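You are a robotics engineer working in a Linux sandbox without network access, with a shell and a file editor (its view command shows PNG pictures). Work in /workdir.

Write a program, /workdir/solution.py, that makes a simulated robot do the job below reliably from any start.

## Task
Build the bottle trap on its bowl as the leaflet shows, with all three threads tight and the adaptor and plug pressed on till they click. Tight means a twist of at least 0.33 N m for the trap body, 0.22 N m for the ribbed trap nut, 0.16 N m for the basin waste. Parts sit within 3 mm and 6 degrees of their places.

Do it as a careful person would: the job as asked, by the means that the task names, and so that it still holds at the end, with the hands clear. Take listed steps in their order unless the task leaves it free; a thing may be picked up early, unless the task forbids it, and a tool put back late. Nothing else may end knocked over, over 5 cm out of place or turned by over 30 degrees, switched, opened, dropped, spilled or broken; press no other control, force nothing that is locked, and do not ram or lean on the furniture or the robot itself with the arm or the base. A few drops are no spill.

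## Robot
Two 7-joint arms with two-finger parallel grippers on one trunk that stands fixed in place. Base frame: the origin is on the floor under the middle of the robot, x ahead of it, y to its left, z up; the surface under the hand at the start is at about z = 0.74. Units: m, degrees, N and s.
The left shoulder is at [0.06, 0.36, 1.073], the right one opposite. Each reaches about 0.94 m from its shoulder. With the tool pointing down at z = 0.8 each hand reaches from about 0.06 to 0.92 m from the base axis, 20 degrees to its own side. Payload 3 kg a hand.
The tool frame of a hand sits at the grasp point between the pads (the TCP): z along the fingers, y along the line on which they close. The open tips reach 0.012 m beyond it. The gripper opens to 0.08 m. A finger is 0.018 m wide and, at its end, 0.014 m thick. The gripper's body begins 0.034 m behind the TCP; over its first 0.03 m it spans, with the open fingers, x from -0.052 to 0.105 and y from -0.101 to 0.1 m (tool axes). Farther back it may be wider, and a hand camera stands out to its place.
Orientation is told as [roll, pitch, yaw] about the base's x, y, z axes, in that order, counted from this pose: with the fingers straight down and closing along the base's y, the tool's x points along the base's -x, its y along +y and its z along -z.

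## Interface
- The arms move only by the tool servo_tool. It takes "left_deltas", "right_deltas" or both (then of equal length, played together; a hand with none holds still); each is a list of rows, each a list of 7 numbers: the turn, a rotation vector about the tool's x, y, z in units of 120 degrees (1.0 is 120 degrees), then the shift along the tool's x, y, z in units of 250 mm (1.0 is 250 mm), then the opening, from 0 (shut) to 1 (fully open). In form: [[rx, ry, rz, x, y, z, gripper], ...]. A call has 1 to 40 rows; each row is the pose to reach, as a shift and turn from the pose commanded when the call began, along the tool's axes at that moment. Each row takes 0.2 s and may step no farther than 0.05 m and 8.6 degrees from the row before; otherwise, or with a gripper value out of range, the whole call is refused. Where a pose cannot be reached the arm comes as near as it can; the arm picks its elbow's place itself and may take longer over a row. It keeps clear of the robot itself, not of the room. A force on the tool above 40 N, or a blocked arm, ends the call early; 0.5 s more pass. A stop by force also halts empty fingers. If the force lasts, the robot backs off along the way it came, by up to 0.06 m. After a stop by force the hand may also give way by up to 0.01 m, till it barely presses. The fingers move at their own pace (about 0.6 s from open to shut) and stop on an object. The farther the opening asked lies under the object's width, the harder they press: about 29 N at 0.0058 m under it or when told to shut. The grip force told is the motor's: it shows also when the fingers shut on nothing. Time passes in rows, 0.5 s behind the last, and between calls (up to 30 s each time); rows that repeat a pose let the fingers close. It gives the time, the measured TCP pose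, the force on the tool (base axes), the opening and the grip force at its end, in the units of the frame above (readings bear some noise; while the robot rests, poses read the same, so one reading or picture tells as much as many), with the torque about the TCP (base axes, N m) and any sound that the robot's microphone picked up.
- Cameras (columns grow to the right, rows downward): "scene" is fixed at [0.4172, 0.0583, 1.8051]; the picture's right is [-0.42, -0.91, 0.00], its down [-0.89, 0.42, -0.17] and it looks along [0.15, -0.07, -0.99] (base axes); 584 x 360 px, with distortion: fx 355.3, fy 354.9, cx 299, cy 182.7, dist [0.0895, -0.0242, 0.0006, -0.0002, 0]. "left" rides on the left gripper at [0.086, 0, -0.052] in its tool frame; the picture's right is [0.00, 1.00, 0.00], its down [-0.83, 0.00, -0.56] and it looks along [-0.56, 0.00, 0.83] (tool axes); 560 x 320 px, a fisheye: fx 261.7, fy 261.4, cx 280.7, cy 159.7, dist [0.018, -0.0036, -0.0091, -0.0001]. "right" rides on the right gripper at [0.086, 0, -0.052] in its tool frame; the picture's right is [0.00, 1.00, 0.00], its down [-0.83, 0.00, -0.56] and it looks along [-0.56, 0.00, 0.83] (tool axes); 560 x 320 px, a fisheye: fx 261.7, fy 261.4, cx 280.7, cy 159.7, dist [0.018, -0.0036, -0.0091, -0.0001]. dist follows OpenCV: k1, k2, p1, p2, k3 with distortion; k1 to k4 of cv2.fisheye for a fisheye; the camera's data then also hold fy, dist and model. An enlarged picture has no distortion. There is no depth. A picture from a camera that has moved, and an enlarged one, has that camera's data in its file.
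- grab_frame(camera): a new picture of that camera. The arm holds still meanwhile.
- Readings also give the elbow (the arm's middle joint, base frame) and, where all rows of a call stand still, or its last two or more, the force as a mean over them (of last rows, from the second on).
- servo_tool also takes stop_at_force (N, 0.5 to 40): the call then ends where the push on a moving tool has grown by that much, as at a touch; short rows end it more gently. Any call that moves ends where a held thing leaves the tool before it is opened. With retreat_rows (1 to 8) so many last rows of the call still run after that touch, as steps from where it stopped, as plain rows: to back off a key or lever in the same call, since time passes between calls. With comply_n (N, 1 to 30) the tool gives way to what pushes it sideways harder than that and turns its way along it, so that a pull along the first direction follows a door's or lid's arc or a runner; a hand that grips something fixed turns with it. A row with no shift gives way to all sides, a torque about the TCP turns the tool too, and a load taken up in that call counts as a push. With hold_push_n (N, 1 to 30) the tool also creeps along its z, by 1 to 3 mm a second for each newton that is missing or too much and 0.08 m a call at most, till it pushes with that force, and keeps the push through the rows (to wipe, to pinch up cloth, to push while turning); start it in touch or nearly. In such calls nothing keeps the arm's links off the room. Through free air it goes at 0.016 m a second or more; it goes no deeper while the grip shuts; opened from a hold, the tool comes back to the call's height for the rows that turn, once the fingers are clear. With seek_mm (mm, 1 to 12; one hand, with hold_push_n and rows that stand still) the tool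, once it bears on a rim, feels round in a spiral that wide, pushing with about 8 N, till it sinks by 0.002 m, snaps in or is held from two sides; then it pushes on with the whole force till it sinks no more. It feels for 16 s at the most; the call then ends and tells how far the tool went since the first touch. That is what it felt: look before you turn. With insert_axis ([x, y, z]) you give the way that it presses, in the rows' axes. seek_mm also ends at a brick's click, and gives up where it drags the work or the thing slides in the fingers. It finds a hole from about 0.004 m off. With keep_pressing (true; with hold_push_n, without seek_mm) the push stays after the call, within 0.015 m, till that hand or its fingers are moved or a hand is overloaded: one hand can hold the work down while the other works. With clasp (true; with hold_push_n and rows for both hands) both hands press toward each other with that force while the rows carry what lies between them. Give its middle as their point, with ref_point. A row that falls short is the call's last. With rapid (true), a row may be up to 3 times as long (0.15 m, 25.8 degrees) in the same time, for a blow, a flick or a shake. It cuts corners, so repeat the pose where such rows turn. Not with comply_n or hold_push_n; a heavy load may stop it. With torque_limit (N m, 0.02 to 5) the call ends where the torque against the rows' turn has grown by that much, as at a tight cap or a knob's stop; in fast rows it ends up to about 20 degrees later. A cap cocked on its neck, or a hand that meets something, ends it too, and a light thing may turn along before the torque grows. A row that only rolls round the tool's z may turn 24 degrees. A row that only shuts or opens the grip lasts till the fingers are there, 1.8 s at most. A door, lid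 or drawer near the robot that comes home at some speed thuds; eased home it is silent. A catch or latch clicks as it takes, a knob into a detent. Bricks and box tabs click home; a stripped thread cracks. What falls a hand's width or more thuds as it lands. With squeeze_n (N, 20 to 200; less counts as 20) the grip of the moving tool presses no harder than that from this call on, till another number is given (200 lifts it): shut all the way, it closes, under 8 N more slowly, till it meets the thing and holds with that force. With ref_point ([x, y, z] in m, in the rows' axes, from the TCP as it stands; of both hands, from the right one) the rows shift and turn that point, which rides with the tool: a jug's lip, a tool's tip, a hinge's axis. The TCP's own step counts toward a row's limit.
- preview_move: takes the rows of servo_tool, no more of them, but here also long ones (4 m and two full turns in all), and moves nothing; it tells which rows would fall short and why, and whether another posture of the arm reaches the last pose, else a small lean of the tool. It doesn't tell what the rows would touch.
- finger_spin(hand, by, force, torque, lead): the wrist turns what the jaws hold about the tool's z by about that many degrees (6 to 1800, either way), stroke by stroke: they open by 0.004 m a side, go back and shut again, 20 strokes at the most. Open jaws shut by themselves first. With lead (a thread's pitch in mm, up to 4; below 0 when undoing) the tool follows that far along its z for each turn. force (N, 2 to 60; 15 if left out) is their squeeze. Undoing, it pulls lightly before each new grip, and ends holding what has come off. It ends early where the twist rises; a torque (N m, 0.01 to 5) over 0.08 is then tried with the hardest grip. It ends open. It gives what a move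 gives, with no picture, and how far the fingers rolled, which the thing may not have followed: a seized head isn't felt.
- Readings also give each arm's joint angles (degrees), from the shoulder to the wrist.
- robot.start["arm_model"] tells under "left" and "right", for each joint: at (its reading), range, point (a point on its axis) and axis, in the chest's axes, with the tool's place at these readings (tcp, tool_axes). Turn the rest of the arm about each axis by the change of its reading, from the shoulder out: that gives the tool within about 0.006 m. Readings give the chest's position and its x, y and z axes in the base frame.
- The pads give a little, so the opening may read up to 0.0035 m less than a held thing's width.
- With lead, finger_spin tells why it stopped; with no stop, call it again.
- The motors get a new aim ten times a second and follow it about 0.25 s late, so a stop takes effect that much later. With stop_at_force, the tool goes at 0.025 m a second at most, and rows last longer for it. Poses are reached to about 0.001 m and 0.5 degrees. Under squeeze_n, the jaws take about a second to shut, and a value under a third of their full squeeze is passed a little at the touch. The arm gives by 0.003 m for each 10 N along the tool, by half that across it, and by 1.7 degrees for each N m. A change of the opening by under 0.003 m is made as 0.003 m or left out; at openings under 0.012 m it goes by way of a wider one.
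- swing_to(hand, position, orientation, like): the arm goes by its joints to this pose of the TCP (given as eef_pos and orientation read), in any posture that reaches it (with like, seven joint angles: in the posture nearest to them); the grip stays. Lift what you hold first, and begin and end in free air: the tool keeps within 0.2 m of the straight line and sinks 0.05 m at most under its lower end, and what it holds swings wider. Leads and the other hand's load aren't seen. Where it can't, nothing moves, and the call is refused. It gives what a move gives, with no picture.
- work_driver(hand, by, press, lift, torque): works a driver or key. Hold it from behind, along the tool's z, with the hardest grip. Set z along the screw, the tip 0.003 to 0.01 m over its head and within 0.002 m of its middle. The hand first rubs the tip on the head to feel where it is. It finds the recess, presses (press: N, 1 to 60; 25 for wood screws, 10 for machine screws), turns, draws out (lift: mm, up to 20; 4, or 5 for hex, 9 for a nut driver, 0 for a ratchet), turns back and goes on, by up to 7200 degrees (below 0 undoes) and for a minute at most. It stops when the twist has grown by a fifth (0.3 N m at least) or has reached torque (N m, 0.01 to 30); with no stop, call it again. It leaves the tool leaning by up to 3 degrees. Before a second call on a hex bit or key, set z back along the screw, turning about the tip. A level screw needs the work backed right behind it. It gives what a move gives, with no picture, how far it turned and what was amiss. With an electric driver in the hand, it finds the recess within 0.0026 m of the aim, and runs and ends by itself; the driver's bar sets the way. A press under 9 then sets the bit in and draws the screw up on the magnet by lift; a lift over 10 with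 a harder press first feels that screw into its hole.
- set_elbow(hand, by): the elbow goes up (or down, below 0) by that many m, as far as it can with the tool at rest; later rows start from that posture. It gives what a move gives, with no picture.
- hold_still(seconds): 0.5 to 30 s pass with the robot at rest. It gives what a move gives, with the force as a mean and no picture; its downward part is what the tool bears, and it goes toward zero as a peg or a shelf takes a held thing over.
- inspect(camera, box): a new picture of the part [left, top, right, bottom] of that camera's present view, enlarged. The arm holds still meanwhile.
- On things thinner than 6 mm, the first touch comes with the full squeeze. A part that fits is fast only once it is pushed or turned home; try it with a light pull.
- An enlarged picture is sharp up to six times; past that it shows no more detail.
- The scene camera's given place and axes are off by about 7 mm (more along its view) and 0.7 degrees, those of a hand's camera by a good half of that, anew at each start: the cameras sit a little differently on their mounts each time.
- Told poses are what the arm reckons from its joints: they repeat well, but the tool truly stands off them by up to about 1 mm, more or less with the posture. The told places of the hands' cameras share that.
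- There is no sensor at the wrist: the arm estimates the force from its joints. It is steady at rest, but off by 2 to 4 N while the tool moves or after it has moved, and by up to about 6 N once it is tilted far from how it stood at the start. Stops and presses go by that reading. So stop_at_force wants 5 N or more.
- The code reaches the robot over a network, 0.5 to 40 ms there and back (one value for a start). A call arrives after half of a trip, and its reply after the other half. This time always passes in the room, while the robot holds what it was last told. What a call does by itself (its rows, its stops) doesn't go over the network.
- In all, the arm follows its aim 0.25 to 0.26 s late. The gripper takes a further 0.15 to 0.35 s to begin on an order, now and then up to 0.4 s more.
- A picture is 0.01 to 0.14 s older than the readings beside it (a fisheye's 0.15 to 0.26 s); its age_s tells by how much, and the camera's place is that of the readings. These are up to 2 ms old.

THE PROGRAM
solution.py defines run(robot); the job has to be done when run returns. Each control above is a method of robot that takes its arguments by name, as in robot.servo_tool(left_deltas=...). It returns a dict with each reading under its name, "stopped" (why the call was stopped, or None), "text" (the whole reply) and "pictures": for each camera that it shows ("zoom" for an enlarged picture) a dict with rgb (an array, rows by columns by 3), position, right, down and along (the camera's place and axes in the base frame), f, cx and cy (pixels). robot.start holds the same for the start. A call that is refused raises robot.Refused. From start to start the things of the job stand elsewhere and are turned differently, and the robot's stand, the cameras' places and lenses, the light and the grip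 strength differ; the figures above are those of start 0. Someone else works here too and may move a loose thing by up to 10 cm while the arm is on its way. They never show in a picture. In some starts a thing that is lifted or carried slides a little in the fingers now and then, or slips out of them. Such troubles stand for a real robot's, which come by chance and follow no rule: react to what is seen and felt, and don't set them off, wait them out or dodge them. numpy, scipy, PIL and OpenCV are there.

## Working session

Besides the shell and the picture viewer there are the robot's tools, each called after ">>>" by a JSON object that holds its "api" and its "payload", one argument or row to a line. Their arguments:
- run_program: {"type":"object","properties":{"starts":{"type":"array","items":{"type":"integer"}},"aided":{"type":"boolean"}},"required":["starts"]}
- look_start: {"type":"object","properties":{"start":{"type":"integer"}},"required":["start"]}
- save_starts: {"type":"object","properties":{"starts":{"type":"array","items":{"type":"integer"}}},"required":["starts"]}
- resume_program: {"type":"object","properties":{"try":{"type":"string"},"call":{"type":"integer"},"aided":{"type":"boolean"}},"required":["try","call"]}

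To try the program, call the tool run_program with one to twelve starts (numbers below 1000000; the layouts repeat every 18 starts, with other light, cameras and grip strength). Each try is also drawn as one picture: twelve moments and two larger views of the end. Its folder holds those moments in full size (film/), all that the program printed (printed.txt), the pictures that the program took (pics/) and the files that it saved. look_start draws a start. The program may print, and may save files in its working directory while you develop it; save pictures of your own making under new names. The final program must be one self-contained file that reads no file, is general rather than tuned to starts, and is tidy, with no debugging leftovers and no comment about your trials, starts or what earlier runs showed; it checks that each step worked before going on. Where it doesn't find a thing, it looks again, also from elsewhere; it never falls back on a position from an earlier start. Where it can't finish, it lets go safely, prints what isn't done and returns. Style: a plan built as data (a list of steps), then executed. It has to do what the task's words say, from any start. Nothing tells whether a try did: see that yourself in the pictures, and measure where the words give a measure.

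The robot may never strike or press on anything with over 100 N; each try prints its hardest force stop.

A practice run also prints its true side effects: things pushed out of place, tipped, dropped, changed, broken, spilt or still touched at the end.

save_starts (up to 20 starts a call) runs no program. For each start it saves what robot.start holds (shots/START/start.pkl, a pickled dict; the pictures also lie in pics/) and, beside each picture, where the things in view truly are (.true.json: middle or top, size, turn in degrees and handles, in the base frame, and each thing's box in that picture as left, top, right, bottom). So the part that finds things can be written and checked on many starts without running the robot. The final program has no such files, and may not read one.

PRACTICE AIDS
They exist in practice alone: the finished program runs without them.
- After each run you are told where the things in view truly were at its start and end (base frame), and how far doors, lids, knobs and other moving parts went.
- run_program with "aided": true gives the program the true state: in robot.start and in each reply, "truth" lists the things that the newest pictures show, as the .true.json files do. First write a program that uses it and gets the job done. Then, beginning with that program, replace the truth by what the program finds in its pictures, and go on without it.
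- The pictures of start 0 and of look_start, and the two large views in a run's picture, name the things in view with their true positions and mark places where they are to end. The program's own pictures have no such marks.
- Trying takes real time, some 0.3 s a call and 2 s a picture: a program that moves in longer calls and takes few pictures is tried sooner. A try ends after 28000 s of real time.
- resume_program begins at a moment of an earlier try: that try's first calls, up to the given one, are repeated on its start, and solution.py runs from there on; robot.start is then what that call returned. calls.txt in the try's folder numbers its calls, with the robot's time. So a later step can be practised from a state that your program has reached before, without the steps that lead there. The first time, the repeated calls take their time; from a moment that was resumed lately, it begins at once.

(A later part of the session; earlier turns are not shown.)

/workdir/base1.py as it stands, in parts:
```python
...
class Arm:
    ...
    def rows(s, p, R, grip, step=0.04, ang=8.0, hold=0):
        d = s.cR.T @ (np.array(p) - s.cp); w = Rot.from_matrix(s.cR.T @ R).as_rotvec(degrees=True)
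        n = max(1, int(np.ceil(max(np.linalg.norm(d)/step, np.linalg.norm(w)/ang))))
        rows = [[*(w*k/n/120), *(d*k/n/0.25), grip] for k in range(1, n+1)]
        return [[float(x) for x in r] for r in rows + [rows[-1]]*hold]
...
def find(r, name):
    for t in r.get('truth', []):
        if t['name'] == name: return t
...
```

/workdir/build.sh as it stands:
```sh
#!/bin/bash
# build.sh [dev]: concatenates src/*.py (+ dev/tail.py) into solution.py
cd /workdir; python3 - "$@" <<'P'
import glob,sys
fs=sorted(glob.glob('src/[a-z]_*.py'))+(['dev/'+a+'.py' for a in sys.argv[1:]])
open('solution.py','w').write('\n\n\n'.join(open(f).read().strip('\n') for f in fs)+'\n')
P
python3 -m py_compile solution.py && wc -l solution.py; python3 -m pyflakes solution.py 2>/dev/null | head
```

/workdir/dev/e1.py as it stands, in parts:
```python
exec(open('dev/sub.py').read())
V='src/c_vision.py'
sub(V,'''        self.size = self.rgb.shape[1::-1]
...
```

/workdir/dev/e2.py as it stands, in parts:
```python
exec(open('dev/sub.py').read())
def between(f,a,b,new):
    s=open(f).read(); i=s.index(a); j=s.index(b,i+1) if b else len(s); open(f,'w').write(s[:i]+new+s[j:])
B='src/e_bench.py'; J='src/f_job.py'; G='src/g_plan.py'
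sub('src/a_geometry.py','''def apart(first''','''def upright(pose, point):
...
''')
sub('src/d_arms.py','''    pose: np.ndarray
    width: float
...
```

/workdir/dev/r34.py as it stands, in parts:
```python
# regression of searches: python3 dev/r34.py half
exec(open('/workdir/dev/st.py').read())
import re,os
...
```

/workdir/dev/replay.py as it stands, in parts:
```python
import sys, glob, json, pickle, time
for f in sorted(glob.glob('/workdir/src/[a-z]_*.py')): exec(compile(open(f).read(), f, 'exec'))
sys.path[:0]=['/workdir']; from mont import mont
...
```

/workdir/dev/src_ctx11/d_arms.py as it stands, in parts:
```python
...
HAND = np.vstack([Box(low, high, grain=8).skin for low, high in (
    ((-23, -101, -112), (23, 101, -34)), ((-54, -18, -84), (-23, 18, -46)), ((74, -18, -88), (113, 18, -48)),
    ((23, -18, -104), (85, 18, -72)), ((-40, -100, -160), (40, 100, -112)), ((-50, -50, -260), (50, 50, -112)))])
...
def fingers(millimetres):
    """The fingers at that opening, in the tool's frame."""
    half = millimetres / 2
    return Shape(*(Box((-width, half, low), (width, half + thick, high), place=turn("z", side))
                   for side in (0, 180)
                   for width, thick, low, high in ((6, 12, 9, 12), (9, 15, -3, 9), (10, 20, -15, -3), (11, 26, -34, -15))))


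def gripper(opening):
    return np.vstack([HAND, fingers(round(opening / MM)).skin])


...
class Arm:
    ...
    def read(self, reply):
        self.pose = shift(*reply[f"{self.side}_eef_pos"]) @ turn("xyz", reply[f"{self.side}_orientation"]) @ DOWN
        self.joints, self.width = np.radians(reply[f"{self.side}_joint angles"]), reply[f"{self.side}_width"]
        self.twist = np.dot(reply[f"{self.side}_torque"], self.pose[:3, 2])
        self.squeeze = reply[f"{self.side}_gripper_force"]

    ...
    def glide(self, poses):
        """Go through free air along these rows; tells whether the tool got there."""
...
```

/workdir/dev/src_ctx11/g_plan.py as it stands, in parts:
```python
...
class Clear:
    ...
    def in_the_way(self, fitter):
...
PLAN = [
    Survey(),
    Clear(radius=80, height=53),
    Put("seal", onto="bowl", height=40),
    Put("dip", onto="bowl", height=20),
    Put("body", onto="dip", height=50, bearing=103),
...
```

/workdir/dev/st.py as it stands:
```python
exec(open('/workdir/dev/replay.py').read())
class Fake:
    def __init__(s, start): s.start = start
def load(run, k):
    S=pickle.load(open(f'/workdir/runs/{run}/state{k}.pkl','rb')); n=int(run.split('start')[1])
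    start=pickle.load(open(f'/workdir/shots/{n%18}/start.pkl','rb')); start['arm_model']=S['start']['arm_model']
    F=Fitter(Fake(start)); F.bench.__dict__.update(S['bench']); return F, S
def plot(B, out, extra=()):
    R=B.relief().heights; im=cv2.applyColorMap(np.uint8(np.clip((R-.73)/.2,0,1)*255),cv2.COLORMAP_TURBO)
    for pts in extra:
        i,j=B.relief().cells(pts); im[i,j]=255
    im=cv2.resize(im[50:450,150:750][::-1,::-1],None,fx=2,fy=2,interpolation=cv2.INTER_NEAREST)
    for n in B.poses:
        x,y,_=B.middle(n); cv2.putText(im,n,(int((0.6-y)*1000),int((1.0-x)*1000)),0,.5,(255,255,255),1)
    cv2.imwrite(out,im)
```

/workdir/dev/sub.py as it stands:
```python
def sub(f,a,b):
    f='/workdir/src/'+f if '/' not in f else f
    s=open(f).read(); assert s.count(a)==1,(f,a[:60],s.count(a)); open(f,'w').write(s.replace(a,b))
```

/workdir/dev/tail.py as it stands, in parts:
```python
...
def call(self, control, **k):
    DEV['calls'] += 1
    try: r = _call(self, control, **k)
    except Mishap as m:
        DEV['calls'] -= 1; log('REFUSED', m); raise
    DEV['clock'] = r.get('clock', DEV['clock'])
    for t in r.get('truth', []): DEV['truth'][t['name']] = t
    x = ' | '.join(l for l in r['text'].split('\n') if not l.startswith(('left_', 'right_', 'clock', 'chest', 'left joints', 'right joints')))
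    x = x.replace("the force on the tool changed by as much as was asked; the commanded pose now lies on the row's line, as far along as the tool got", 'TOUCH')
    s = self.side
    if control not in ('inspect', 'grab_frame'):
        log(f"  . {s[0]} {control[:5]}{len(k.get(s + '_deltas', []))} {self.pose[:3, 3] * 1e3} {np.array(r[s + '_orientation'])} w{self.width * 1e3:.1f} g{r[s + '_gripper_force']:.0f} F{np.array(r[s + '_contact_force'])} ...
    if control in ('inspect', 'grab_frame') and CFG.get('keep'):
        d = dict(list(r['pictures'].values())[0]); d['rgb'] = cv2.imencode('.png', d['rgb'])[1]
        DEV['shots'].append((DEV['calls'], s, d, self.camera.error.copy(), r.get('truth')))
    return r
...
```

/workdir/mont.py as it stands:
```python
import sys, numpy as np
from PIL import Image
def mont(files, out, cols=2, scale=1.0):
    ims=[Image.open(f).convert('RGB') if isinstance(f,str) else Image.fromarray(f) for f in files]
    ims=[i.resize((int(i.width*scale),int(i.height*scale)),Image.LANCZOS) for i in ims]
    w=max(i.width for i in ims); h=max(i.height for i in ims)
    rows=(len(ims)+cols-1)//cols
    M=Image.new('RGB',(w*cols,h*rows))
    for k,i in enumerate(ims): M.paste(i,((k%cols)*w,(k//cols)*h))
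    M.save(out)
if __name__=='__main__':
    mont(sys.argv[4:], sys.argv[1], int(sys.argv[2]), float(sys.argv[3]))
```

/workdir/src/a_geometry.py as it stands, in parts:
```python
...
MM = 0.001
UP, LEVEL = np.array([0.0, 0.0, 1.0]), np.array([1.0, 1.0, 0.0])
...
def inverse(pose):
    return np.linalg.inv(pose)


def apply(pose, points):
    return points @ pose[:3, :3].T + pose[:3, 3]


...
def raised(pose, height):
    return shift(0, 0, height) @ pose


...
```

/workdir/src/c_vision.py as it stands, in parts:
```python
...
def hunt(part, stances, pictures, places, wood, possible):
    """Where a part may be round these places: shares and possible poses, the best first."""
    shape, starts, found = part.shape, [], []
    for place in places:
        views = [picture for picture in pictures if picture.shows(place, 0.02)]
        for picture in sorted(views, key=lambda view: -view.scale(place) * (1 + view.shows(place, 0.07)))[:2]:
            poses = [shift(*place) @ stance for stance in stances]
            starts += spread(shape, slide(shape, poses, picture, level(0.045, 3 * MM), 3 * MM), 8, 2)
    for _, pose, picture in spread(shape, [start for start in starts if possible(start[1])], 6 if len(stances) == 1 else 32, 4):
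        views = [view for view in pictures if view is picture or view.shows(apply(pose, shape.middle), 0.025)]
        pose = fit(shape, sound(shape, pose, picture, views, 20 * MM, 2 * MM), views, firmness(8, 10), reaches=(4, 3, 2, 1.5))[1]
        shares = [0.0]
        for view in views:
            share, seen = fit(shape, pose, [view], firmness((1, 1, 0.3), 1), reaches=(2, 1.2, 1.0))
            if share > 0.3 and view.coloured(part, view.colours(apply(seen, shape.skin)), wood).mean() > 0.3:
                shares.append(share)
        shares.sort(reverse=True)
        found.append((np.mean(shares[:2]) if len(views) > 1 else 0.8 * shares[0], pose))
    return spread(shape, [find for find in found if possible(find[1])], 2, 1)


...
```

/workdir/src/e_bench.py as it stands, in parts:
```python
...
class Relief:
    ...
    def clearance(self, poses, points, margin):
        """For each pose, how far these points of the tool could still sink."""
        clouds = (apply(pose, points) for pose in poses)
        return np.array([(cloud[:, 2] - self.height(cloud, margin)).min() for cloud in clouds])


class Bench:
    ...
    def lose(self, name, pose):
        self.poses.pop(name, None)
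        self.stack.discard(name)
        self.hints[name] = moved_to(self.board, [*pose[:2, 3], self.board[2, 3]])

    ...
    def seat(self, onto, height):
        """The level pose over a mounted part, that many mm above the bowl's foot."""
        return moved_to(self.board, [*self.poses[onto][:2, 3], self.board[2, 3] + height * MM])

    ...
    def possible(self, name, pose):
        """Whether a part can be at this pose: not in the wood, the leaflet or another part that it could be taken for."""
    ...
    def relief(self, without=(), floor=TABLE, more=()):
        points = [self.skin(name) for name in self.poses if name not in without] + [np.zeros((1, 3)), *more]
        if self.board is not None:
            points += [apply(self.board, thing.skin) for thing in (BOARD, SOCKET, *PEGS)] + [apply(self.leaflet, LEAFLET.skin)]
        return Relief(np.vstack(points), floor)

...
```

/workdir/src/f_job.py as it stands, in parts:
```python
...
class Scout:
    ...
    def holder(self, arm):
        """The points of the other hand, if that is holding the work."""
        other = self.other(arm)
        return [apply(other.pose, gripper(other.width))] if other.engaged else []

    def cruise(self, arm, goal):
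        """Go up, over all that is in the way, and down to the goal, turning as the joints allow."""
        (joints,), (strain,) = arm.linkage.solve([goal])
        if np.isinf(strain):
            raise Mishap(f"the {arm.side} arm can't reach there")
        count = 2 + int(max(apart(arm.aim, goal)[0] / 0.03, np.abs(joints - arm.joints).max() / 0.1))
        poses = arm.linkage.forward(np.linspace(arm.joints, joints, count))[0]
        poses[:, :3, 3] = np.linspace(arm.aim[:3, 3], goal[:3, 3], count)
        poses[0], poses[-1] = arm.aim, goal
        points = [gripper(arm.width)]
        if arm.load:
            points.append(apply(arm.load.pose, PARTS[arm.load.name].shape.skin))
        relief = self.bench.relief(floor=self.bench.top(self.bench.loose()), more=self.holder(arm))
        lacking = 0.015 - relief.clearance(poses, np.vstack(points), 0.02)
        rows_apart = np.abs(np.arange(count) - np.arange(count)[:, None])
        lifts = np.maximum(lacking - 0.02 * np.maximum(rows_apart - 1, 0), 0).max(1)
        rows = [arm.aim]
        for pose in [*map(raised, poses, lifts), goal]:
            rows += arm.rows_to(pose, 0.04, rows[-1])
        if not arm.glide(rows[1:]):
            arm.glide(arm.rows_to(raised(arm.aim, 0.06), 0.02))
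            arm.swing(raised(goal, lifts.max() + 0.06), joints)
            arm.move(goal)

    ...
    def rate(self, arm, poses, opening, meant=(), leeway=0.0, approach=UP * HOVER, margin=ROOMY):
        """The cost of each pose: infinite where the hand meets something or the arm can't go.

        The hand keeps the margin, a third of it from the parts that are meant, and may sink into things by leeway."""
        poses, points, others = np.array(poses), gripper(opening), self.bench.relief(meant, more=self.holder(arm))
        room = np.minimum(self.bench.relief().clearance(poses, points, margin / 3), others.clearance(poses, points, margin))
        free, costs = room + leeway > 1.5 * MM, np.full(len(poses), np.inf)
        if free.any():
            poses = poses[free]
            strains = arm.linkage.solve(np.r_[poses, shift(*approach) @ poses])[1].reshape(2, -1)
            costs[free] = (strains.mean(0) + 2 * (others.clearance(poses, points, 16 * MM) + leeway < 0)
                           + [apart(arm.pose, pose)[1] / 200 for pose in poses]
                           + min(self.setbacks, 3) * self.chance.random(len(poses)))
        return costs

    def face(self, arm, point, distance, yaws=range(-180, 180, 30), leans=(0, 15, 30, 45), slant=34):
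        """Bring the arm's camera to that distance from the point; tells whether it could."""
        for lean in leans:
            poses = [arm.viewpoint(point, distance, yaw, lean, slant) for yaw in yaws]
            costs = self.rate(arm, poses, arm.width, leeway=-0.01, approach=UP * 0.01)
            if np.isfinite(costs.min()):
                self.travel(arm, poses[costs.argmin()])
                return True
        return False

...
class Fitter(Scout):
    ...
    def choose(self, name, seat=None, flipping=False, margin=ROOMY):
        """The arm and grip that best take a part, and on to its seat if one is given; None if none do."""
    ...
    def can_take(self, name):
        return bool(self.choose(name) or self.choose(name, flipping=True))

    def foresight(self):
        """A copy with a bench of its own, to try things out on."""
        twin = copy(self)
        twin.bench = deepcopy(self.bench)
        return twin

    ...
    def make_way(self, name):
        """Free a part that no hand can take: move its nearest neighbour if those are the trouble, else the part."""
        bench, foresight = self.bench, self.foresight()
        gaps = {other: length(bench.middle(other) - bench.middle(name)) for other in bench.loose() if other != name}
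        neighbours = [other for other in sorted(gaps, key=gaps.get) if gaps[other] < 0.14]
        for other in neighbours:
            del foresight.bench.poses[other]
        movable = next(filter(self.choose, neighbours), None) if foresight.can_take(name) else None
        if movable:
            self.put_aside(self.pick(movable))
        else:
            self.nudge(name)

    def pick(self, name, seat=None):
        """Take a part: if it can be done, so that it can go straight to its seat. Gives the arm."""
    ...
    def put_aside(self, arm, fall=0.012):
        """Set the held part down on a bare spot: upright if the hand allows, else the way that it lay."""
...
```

```bash
cd /workdir && cat > /tmp/e5.py <<'E'
exec(open('dev/sub.py').read())
sub('d_arms.py','''def gripper(opening):
    return np.vstack([HAND, fingers(round(opening / MM)).skin])
''','''def gripper(opening, leeway=0.0):
    """Points all over the hand, with the fingers shorter by leeway."""
    return np.vstack([HAND, fingers(round(opening / MM)).skin - leeway * UP])
''')
sub('f_job.py','''        The hand keeps the margin, a third of it from the parts that are meant, and may sink into things by leeway."""
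        poses, points, others = np.array(poses), gripper(opening), self.bench.relief(meant, more=self.holder(arm))
''','''        The hand keeps the margin, a third of it from the parts that are meant. Its fingers may sink in by leeway."""
        poses, points, others = np.array(poses), gripper(opening, leeway), self.bench.relief(meant, more=self.holder(arm))
''')
sub('f_job.py','free, costs = room + leeway > 1.5 * MM,','free, costs = room > 1.5 * MM,')
sub('f_job.py','(others.clearance(poses, points, 16 * MM) + leeway < 0)','(others.clearance(poses, points, 16 * MM) < 0)')
sub('f_job.py','''            costs = self.rate(arm, poses, arm.width, leeway=-0.01, approach=UP * 0.01)
''','''            costs = self.rate(arm, [raised(pose, -0.01) for pose in poses], arm.width, approach=UP * 0.02)
''')
sub('f_job.py','''        """Go up, over all that is in the way, and down to the goal, turning as the joints allow."""
''','''        """Go up, over all that is in the way, and down to the goal, turning as the joints allow.
        An arm that falls short, or ends with its wrist bent backward, goes by its joints instead."""
''')
sub('f_job.py','''        if not arm.glide(rows[1:]):
''','''        if not arm.glide(rows[1:]) or arm.joints[5] < min(joints[5], 0) - 0.3:
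''')
sub('f_job.py','''        """Free a part that no hand can take: move its nearest neighbour if those are the trouble, else the part."""
''','''        """Free a part that no hand can take: move a neighbour that it leans on or that hems it in, else the part."""
''')
sub('f_job.py','''        movable = next(filter(self.choose, neighbours), None) if foresight.can_take(name) else None
        if movable:
            self.put_aside(self.pick(movable))
        else:
''','''        hemmed = foresight.can_take(name)
        movable = next((other for other in neighbours if (hemmed or gaps[other] < 0.04) and self.choose(other)), None)
        if movable:
            self.put_aside(self.pick(movable))
            bench.lose(name, bench.poses[name])
        else:
''')
E
python3 /tmp/e5.py; sed -i 's/q7 {np.degrees(self.joints\[6\]):.0f}/q6 {np.degrees(self.joints[5]):.0f} q7 {np.degrees(self.joints[6]):.0f}/' dev/tail.py
cat > dev/r36.py <<'E'
# compare choices of old and new sources on the 18 layouts
import sys,glob
src=sys.argv[1]
code=open('/workdir/dev/replay.py').read().replace('/workdir/src/',f'/workdir/{src}/')
exec(code); exec(open('/workdir/dev/st.py').read().split('\n',1)[1])
K={s.name:i for i,s in enumerate(PLAN) if isinstance(s,Put)}
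runs=[f'047_start{n}' for n in range(312,324)]+[f'050_start{n}' for n in range(324,330)]
for run in runs:
    F,S=load(run,1); o=[list(PLAN[1].in_the_way(F))] if len(F.bench.poses)==11 else ['-']
    for name in ('seal','cone','slip'):
        try: F,S=load(run,K[name])
        except FileNotFoundError: continue
        if name not in F.bench.poses: continue
        c=F.choose(name,PLAN[K[name]].seat(F.bench)); o.append(c and (c[0].side[0],c[1].lean,c[1].pinch,round(float(np.degrees(np.arctan2(*c[1].across[:2]))))))
    print(run,*o,flush=True)
E
(OMP_NUM_THREADS=1 python3 dev/r36.py dev/src_ctx11 > /tmp/c0.txt 2>&1 &  OMP_NUM_THREADS=1 python3 dev/r36.py src > /tmp/c1.txt 2>&1; wait); diff /tmp/c0.txt /tmp/c1.txt; wc -l /tmp/c1.txt; head -3 /tmp/c1.txt
```

```text
18 /tmp/c1.txt
047_start312 ['pipe'] ('r', 0, -24.5, 0) ('l', 0, 16.6, 0) ('l', 0, 0, 0)
047_start313 ['pipe'] ('l', 0, 24.5, 0) ('r', 0, -16.6, 0) ('l', 0, 0, 0)
047_start314 [] ('r', 0, -24.5, 15) ('r', 0, 16.6, 0) ('r', 15, 0, 165)
```

```bash
cd /workdir && echo '{"mishaps":99,"keep":1,"resume":{},"drops":["plug"]}' > dev/cfg.json && ./build.sh tail
```

```text
1984 solution.py
```

>>> {"api": "run_program", "payload": {
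  "starts": [341],
  "aided": true
}}

```text
start 341: the program ran to its end; ended at 342 s after 147 calls; force stops 0; side effects: none; picture: runs/054_start341/film.png
truly, at the start (base frame, m): bowl seal middle [0.423, 0.3, 0.763], turned -90.0 degrees; dip tube middle [0.584, -0.022, 0.776], turned 43.0 degrees; inlet pipe middle [0.52, 0.235, 0.796], turned 47.0 degrees; cone seal middle [0.423, -0.1, 0.763], turned -90.0 degrees; slip ring middle [0.593, 0.2, 0.763], turned -90.0 degrees; trap body middle [0.487, -0.221, 0.778], turned 49.0 degrees; ribbed trap nut middle [0.352, 0.078, 0.762], turned -37.0 degrees; waste adaptor middle [0.365, -0.215, 0.77], turned -170.0 degrees; basin waste middle [0.613, 0.289, 0.776], turned -172.0 degrees; click plug middle [0.557, 0.416, 0.769], turned -36.0 degrees; trap bowl middle [0.533, 0.05, 0.778], turned -90.0 degrees; bottle trap board middle [0.498, 0.05, 0.759], turned -90.0 degrees; bottle trap leaflet middle [0.789, 0.153, 0.873], turned -92.0 degrees
truly, at the end (base frame, m): bowl seal middle [0.423, 0.3, 0.763], turned -90.0 degrees; dip tube middle [0.584, -0.022, 0.776], turned 43.0 degrees; inlet pipe middle [0.412, 0.156, 0.796], turned 18.0 degrees; cone seal middle [0.423, -0.1, 0.763], turned -90.0 degrees; slip ring middle [0.468, 0.23, 0.754], turned -150.0 degrees; trap body middle [0.487, -0.221, 0.778], turned 49.0 degrees; ribbed trap nut middle [0.352, 0.078, 0.762], turned -37.0 degrees; waste adaptor middle [0.365, -0.215, 0.77], turned -170.0 degrees; basin waste middle [0.534, -0.116, 0.776], turned 173.0 degrees; click plug middle [0.537, 0.245, 0.769], turned -117.0 degrees
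```

```bash
cd /workdir && grep -v '  \. ' runs/054_start341/log.txt | sed -n '20,$p' | sed 's/ yaw.*//' | cut -c1-150; grep -o 'q6 -\?[0-9]*' runs/054_start341/log.txt | sort -k2 -n | head -3
```

```text
[33 74s] ov018_bowl share 0.81 moved [ 0.1  0.7 -6.2] err [ 0.4  0.7 -6.7] tilt 0/0 true [533.  50. 778.]
[33 74s] ov019_bowl share 0.84 moved [ 0.3 -0.3  0.5] err [0.2 0.1 0. ] tilt 0/0 true [533.  50. 778.]
[33 74s] ov020_bowl share 0.83 moved [-0.1  0.1  0.5] err [-0.2  0.4  0. ] tilt 0/0 true [533.  50. 778.]
[33 74s] ov021_bowl share 0.92 moved [ 0.5 -0.5  0.7] err [0.3 0.  0.2] tilt 1/0 true [533.  50. 778.]
[33 74s] ov022_bowl share 0.82 moved [ 0.2 -0.2  0.4] err [ 0.2  0.1 -0.1] tilt 0/0 true [533.  50. 778.]
[33 74s] ov023_bowl share 0.85 moved [0.3 0.1 0.4] err [-0.   0.3 -0.1] tilt 1/0 true [533.  50. 778.]
[33 74s] ov024_bowl share 0.81 moved [0.2 0.1 0.4] err [ 0.1  0.2 -0.1] tilt 0/0 true [533.  50. 778.]
[33 74s] calibrated left [-0.1  3.7 -5.9  0.1 -0.  -0.2] err [-0.   0.2 -0.5] tilt 0/0 true [533.  50. 778.]
[46 100s] hunt cone x1 0.79 0s err [1.3 0.5 0. ] tilt 2/0 true [ 423. -100.  763.]
[46 100s] hunt slip x1 0.50 0s err [ 0.5 -1.   3.8] tilt 2/0 true [593. 200. 763.]
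[49 107s] ov025_slip share 0.91 moved [-1.   0.5  0.9] err [-0.4 -0.5  0.8] tilt 1/0 true [593. 200. 763.]
[49 107s] hunt adaptor x1 0.56 1s err [ 0.9  0.8 -1.5] tilt 0/0 true [ 365. -215.  770.]
[49 107s] hunt seal x1 0.65 0s err [ 0.7 -0.6 -0.9] tilt 5/0 true [423. 300. 763.]
[49 107s] hunt pipe x1 0.76 0s err [ 0.8 -0.8 -0. ] tilt 1/0 true [520. 235. 796.]
[49 107s] hunt body x48 0.58 15s err [ 1.4  0.6 -1.9] tilt 91/92 true [ 487. -221.  778.]
[52 133s] ov026_body share 0.75 moved [-1.6 -0.6  0.7] err [-0.2 -0.1 -1. ] tilt 91/92 true [ 487. -221.  778.]
[52 133s] hunt dip x1 0.56 0s err [ 0.4 -0.9  2.2] tilt 1/0 true [584. -22. 776.]
[52 133s] hunt waste x1 0.66 0s err [ 0.7 -0.7  0.9] tilt 1/0 true [613. 289. 776.]
[52 133s] hunt nut x1 0.71 0s err [0.4 0.4 1.7] tilt 1/0 true [352.  78. 762.]
[52 133s] hunt plug x1 0.66 0s err [-0.  -0.4  0.2] tilt 1/0 true [557. 416. 769.]
[52 133s] === 1 toss plug 0 (try 0) real 183s cpu 28s
[52 133s] choose plug seat   ('left', 0, 0, [-0.5, 0.87, 0.0])
[56 146s] ov027_plug share 0.95 moved [-0.5  0.4  0.8] err [-0.4  0.   0.5] tilt 0/0 true [557. 416. 769.]
[62 158s] TOSSED plug [544.1 242.8 882.5]
[62 158s] MISHAP the plug slipped out of the fingers
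[62 158s] === 1 toss plug 0 (try 1) real 213s cpu 29s
[66 166s] hunt plug x122 0.53 4s err [ 111.1 -186.6   -5.1] tilt 52/49 true [555. 255. 767.]
[68 174s] ov028_plug share 0.44 moved [ 4.3  0.4 -1.8] err [ 115.8 -186.1   -7.6] tilt 54/49 true [555. 255. 767.]
[70 177s] ov029_plug share 0.91 moved [-1.2 -1.1  3.2] err [-1.8 -1.2  2.8] tilt 47/49 true [555. 255. 767.]
[70 177s] choose plug seat   None
[70 177s] choose plug    None
[70 177s] choose plug  flip  None
[70 177s] choose plug seat  tight None
[70 177s] choose plug   tight None
[70 177s] choose plug  flip tight None
[70 177s] choose plug    ('left', -30, 0, [0.97, 0.26, 0.0])
[70 177s] choose pipe    ('left', 0, 0, [0.0, 1.0, 0.0])
[70 177s] choose pipe    ('left', 0, 0, [0.26, 0.97, 0.0])
[73 182s] ov030_pipe share 0.88 moved [-9.4 -9.7  0.2] err [ 0.3  0.6 -0.2] tilt 0/0 true [511. 224. 796.]
[73 182s] choose pipe    ('left', 0, 0, [0.0, 1.0, 0.0])
[75 185s] ov031_pipe share 0.86 moved [ 0.3 -0.1 -0.2] err [ 0.6  0.6 -0.7] tilt 0/0 true [511. 224. 796.]
[81 197s] ov032_pipe share 0.77 moved [-0.3  0.2  0.2] err [ 0.4 -0.3  0.2] tilt 0/0 true [411. 156. 836.]
[81 197s] ov033_pipe share 0.77 moved [-0.2  0.1  0.1] err [ 0.6 -0.4  0. ] tilt 0/0 true [411. 156. 836.]
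[89 211s] hunt plug x122 0.65 4s err [113.6 -36.5  -3.2] tilt 51/49 true [555. 255. 767.]
[91 218s] ov034_plug share 0.36 moved [-0.1 -1.7 -0.5] err [113.8 -38.3  -4.2] tilt 53/49 true [555. 255. 767.]
[93 220s] ov035_plug share 0.81 moved [ 0.  -0.1 -1. ] err [-0.3 -0.2 -1. ] tilt 48/49 true [555. 255. 767.]
[93 220s] choose plug seat   None
[93 220s] choose plug    None
[93 220s] choose plug  flip  None
[93 220s] choose plug seat  tight None
[93 220s] choose plug   tight None
[93 220s] choose plug  flip tight None
[93 220s] choose plug    ('left', -15, 0, [0.97, 0.26, 0.0])
[93 220s] choose slip    ('left', 0, 0, [0.97, -0.26, 0.0])
[93 220s] choose slip    ('left', 0, 0, [0.71, 0.71, 0.0])
[96 225s] ov036_slip share 0.89 moved [ 0.2  0.6 -0.4] err [-0.2  0.1 -0.6] tilt 1/0 true [593. 200. 763.]
[102 238s] ov037_slip share 0.82 moved [-0.3  0.5  0.1] err [-0.2  0.5 -0.3] tilt 1/1 true [467. 230. 794.]
[102 238s] ov038_slip share 0.80 moved [-0.3  0.2 -0.1] err [-0.1  0.2 -0.5] tilt 0/1 true [467. 230. 794.]
[110 252s] hunt plug x122 0.64 4s err [-0.3 -0.4 -0.1] tilt 49/49 true [555. 255. 767.]
[112 259s] ov039_plug share 0.96 moved [-0.4 -0.1  0.4] err [-0.7 -0.6  0.2] tilt 49/49 true [555. 255. 767.]
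[112 259s] choose plug seat   None
[112 259s] choose plug    None
[112 259s] choose plug  flip  None
[112 259s] choose plug seat  tight None
[112 259s] choose plug   tight None
[112 259s] choose plug  flip tight None
[112 259s] choose plug    ('left', -30, 0, [0.97, 0.26, 0.0])
[112 259s] choose waste    ('left', 0, 0, [-0.5, 0.87, 0.0])
[112 259s] choose waste    ('left', 0, 0, [-0.71, 0.71, 0.0])
[115 264s] ov040_waste share 0.75 moved [-0.7  0.7  0.9] err [-0.1 -0.   0.4] tilt 0/0 true [613. 289. 776.]
[121 278s] ov041_waste share 0.77 moved [0.3 0.6 1.1] err [-0.1  0.   0.9] tilt 1/0 true [ 535. -115.  816.]
[121 278s] ov042_waste share 0.77 moved [0.4 0.6 0.9] err [-0.   0.   0.7] tilt 0/0 true [ 535. -115.  816.]
[129 296s] hunt plug x122 0.63 4s err [ 0.2 -0.6 -0.9] tilt 49/49 true [555. 255. 767.]
[131 303s] ov043_plug share 0.66 moved [ 0.4  0.3 -0.7] err [ 0.5 -0.3 -1.6] tilt 48/49 true [555. 255. 767.]
[131 303s] choose plug seat   ('left', -30, 0, [0.87, 0.5, 0.0])
[134 309s] ov044_plug share 0.88 moved [-0.7  0.3  1.3] err [-0.2 -0.  -0.3] tilt 48/49 true [555. 255. 767.]
[140 325s] ov045_plug share 0.72 moved [ 0.5 -0.6  0.1] err [ 0.1 -0.8  0. ] tilt 1/1 true [537. 245. 809.]
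[140 325s] ov046_plug share 0.68 moved [0.5 0.  0.2] err [ 0.1 -0.2  0.1] tilt 1/1 true [537. 245. 809.]
[145 331s] ov047_plug share 0.86 moved [1.1 0.3 0.1] err [ 0.4  0.5 -0.1] tilt 0/0 true [537. 245. 769.]
[145 331s] RECOVERED plug tries 1 calls 83
[147 342s] END real 526s cpu 65s
q6 -23
q6 -18
q6 -10
```

```bash
cd /workdir && grep -n -B2 -A3 -E 'q6 -(1[0-9]|2[0-9])' runs/054_start341/log.txt | cut -c1-170; grep -c swing runs/054_start341/log.txt; python3 mont.py view/a.png 2 0.6 runs/054_start341/ov028_plug.jpg runs/054_start341/ov034_plug.jpg
```

```text
5-[6 14s]   . r servo15 [ 523.1   42.3 1030.5] [-0.1  0.1 41.1] w80.0 g0 F[-1.2 -0.3  0.4] Tz0.23 q6 60 q7 1 
6-[8 18s]   . r servo18 [512.7  59.  902.7] [  0.1   0.2 -39.1] w80.0 g0 F[-2.8 -0.3  1.5] Tz0.05 q6 44 q7 79 
7:[10 23s]   . r servo23 [470.1  13.  880.1] [ 20.3 -22.4  -3.2] w80.0 g0 F[-2.1  0.5  0.8] Tz0.11 q6 -10 q7 -5 
8-[12 26s]   . r servo13 [511.3  30.7 875.1] [ 0.   0.1 40.7] w80.0 g0 F[-1.4  1.1  0.5] Tz0.16 q6 39 q7 -2 
9-[14 29s]   . r servo10 [498.5  17.3 905.4] [-13.2 -15.4  82.8] w80.0 g0 F[-0.2 -0.4  0.9] Tz0.14 q6 10 q7 -39 
10-[16 32s]   . r servo11 [538.7  28.9 902.5] [  0.1   0.  120.7] w80.0 g0 F[-2.8 -1.8  1.5] Tz0.18 q6 44 q7 -79 
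--
25-[19 44s]   . l servo22 [ 527.4   53.9 1030.2] [ -0.1   0.  -33.1] w80.0 g0 F[-0.8  0.5 -0.4] Tz-0.09 q6 56 q7 2 
26-[21 48s]   . l servo18 [541.5  68.6 902.2] [   0.     0.  -113.2] w80.0 g0 F[-1.1 -0.1  0.7] Tz0.00 q6 40 q7 -74 
27:[23 55s]   . l servo27 [485.   97.5 880.7] [ 20.5 -22.7 -77.5] w80.0 g0 F[-1.6 -0.4 -1.4] Tz-0.11 q6 -23 q7 -107 
28-[24 56s]   . l servo5 [485.4  98.1 940. ] [ 20.3 -22.7 -77.5] w80.0 g0 F[-1.6  0.3 -0.4] Tz-0.12 q6 -4 q7 -71 
29:[25 60s]   . l swing0 [484.9  96.7 940.2] [ 20.5 -22.6 -77.3] w80.0 g0 F[-1.5  0.6  0.2] Tz-0.23 q6 -18 q7 -172 
30-[26 61s]   . l servo4 [485.3  97.5 880.7] [ 20.5 -22.6 -77.4] w80.0 g0 F[-1.5 -0.4 -0.1] Tz-0.22 q6 -5 q7 -160 
31-[28 68s]   . l servo31 [514.2  62.3 875.6] [  0.2   0.1 -33.2] w80.0 g0 F[-1.   0.5  0.2] Tz0.04 q6 35 q7 -6 
32-[30 71s]   . l servo12 [497.4  71.7 904.8] [-13.3 -15.1   8.5] w80.0 g0 F[-1.4 -0.3 -0.1] Tz-0.03 q6 7 q7 28 
1
```

View /workdir/view/a.png

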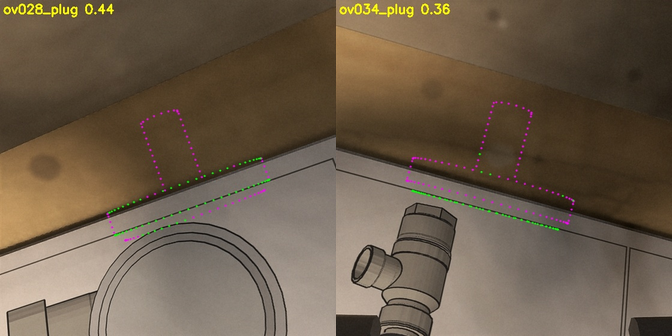

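```bash
cd /workdir && cat > dev/r37.py <<'E'
exec(open('/workdir/dev/st.py').read())
F,S=load('054_start341',1); B=F.bench
for p in ([.666,.068,.762],[.6686,.2185,.764]): print(apply(inverse(B.leaflet),np.array(p))*1e3)
import re
for l in open('/tmp/hB.txt'):
    pass
E
python3 dev/r37.py
```

```text
[-27.2 -78.4  22. ]
[-25.2  72.1  24. ]
```

```bash
cd /workdir && cat > /tmp/e6.py <<'E'
exec(open('dev/sub.py').read())
sub('c_vision.py','if possible(find[1])], 2, 1)','if possible(find[1])], 3, 1)')
sub('f_job.py','''        An arm that falls short, or ends with its wrist bent backward, goes by its joints instead."""
''','''        An arm that falls short, or on a second attempt ends with its wrist bent backward, goes by its joints."""
''')
sub('f_job.py','''or arm.joints[5] < min(joints[5], 0) - 0.3:''','''or (self.setbacks and arm.joints[5] < min(joints[5], 0) - 0.3):''')
E
python3 /tmp/e6.py; echo '{"mishaps":99,"keep":1,"resume":{},"drops":["seal","dip","body","pipe","cone","slip","nut","adaptor","waste","plug"]}' > dev/cfg.json && ./build.sh tail; df -h /workdir | tail -1
```

```text
1984 solution.py
/dev/vda        252G   10G   72G  13% /
```

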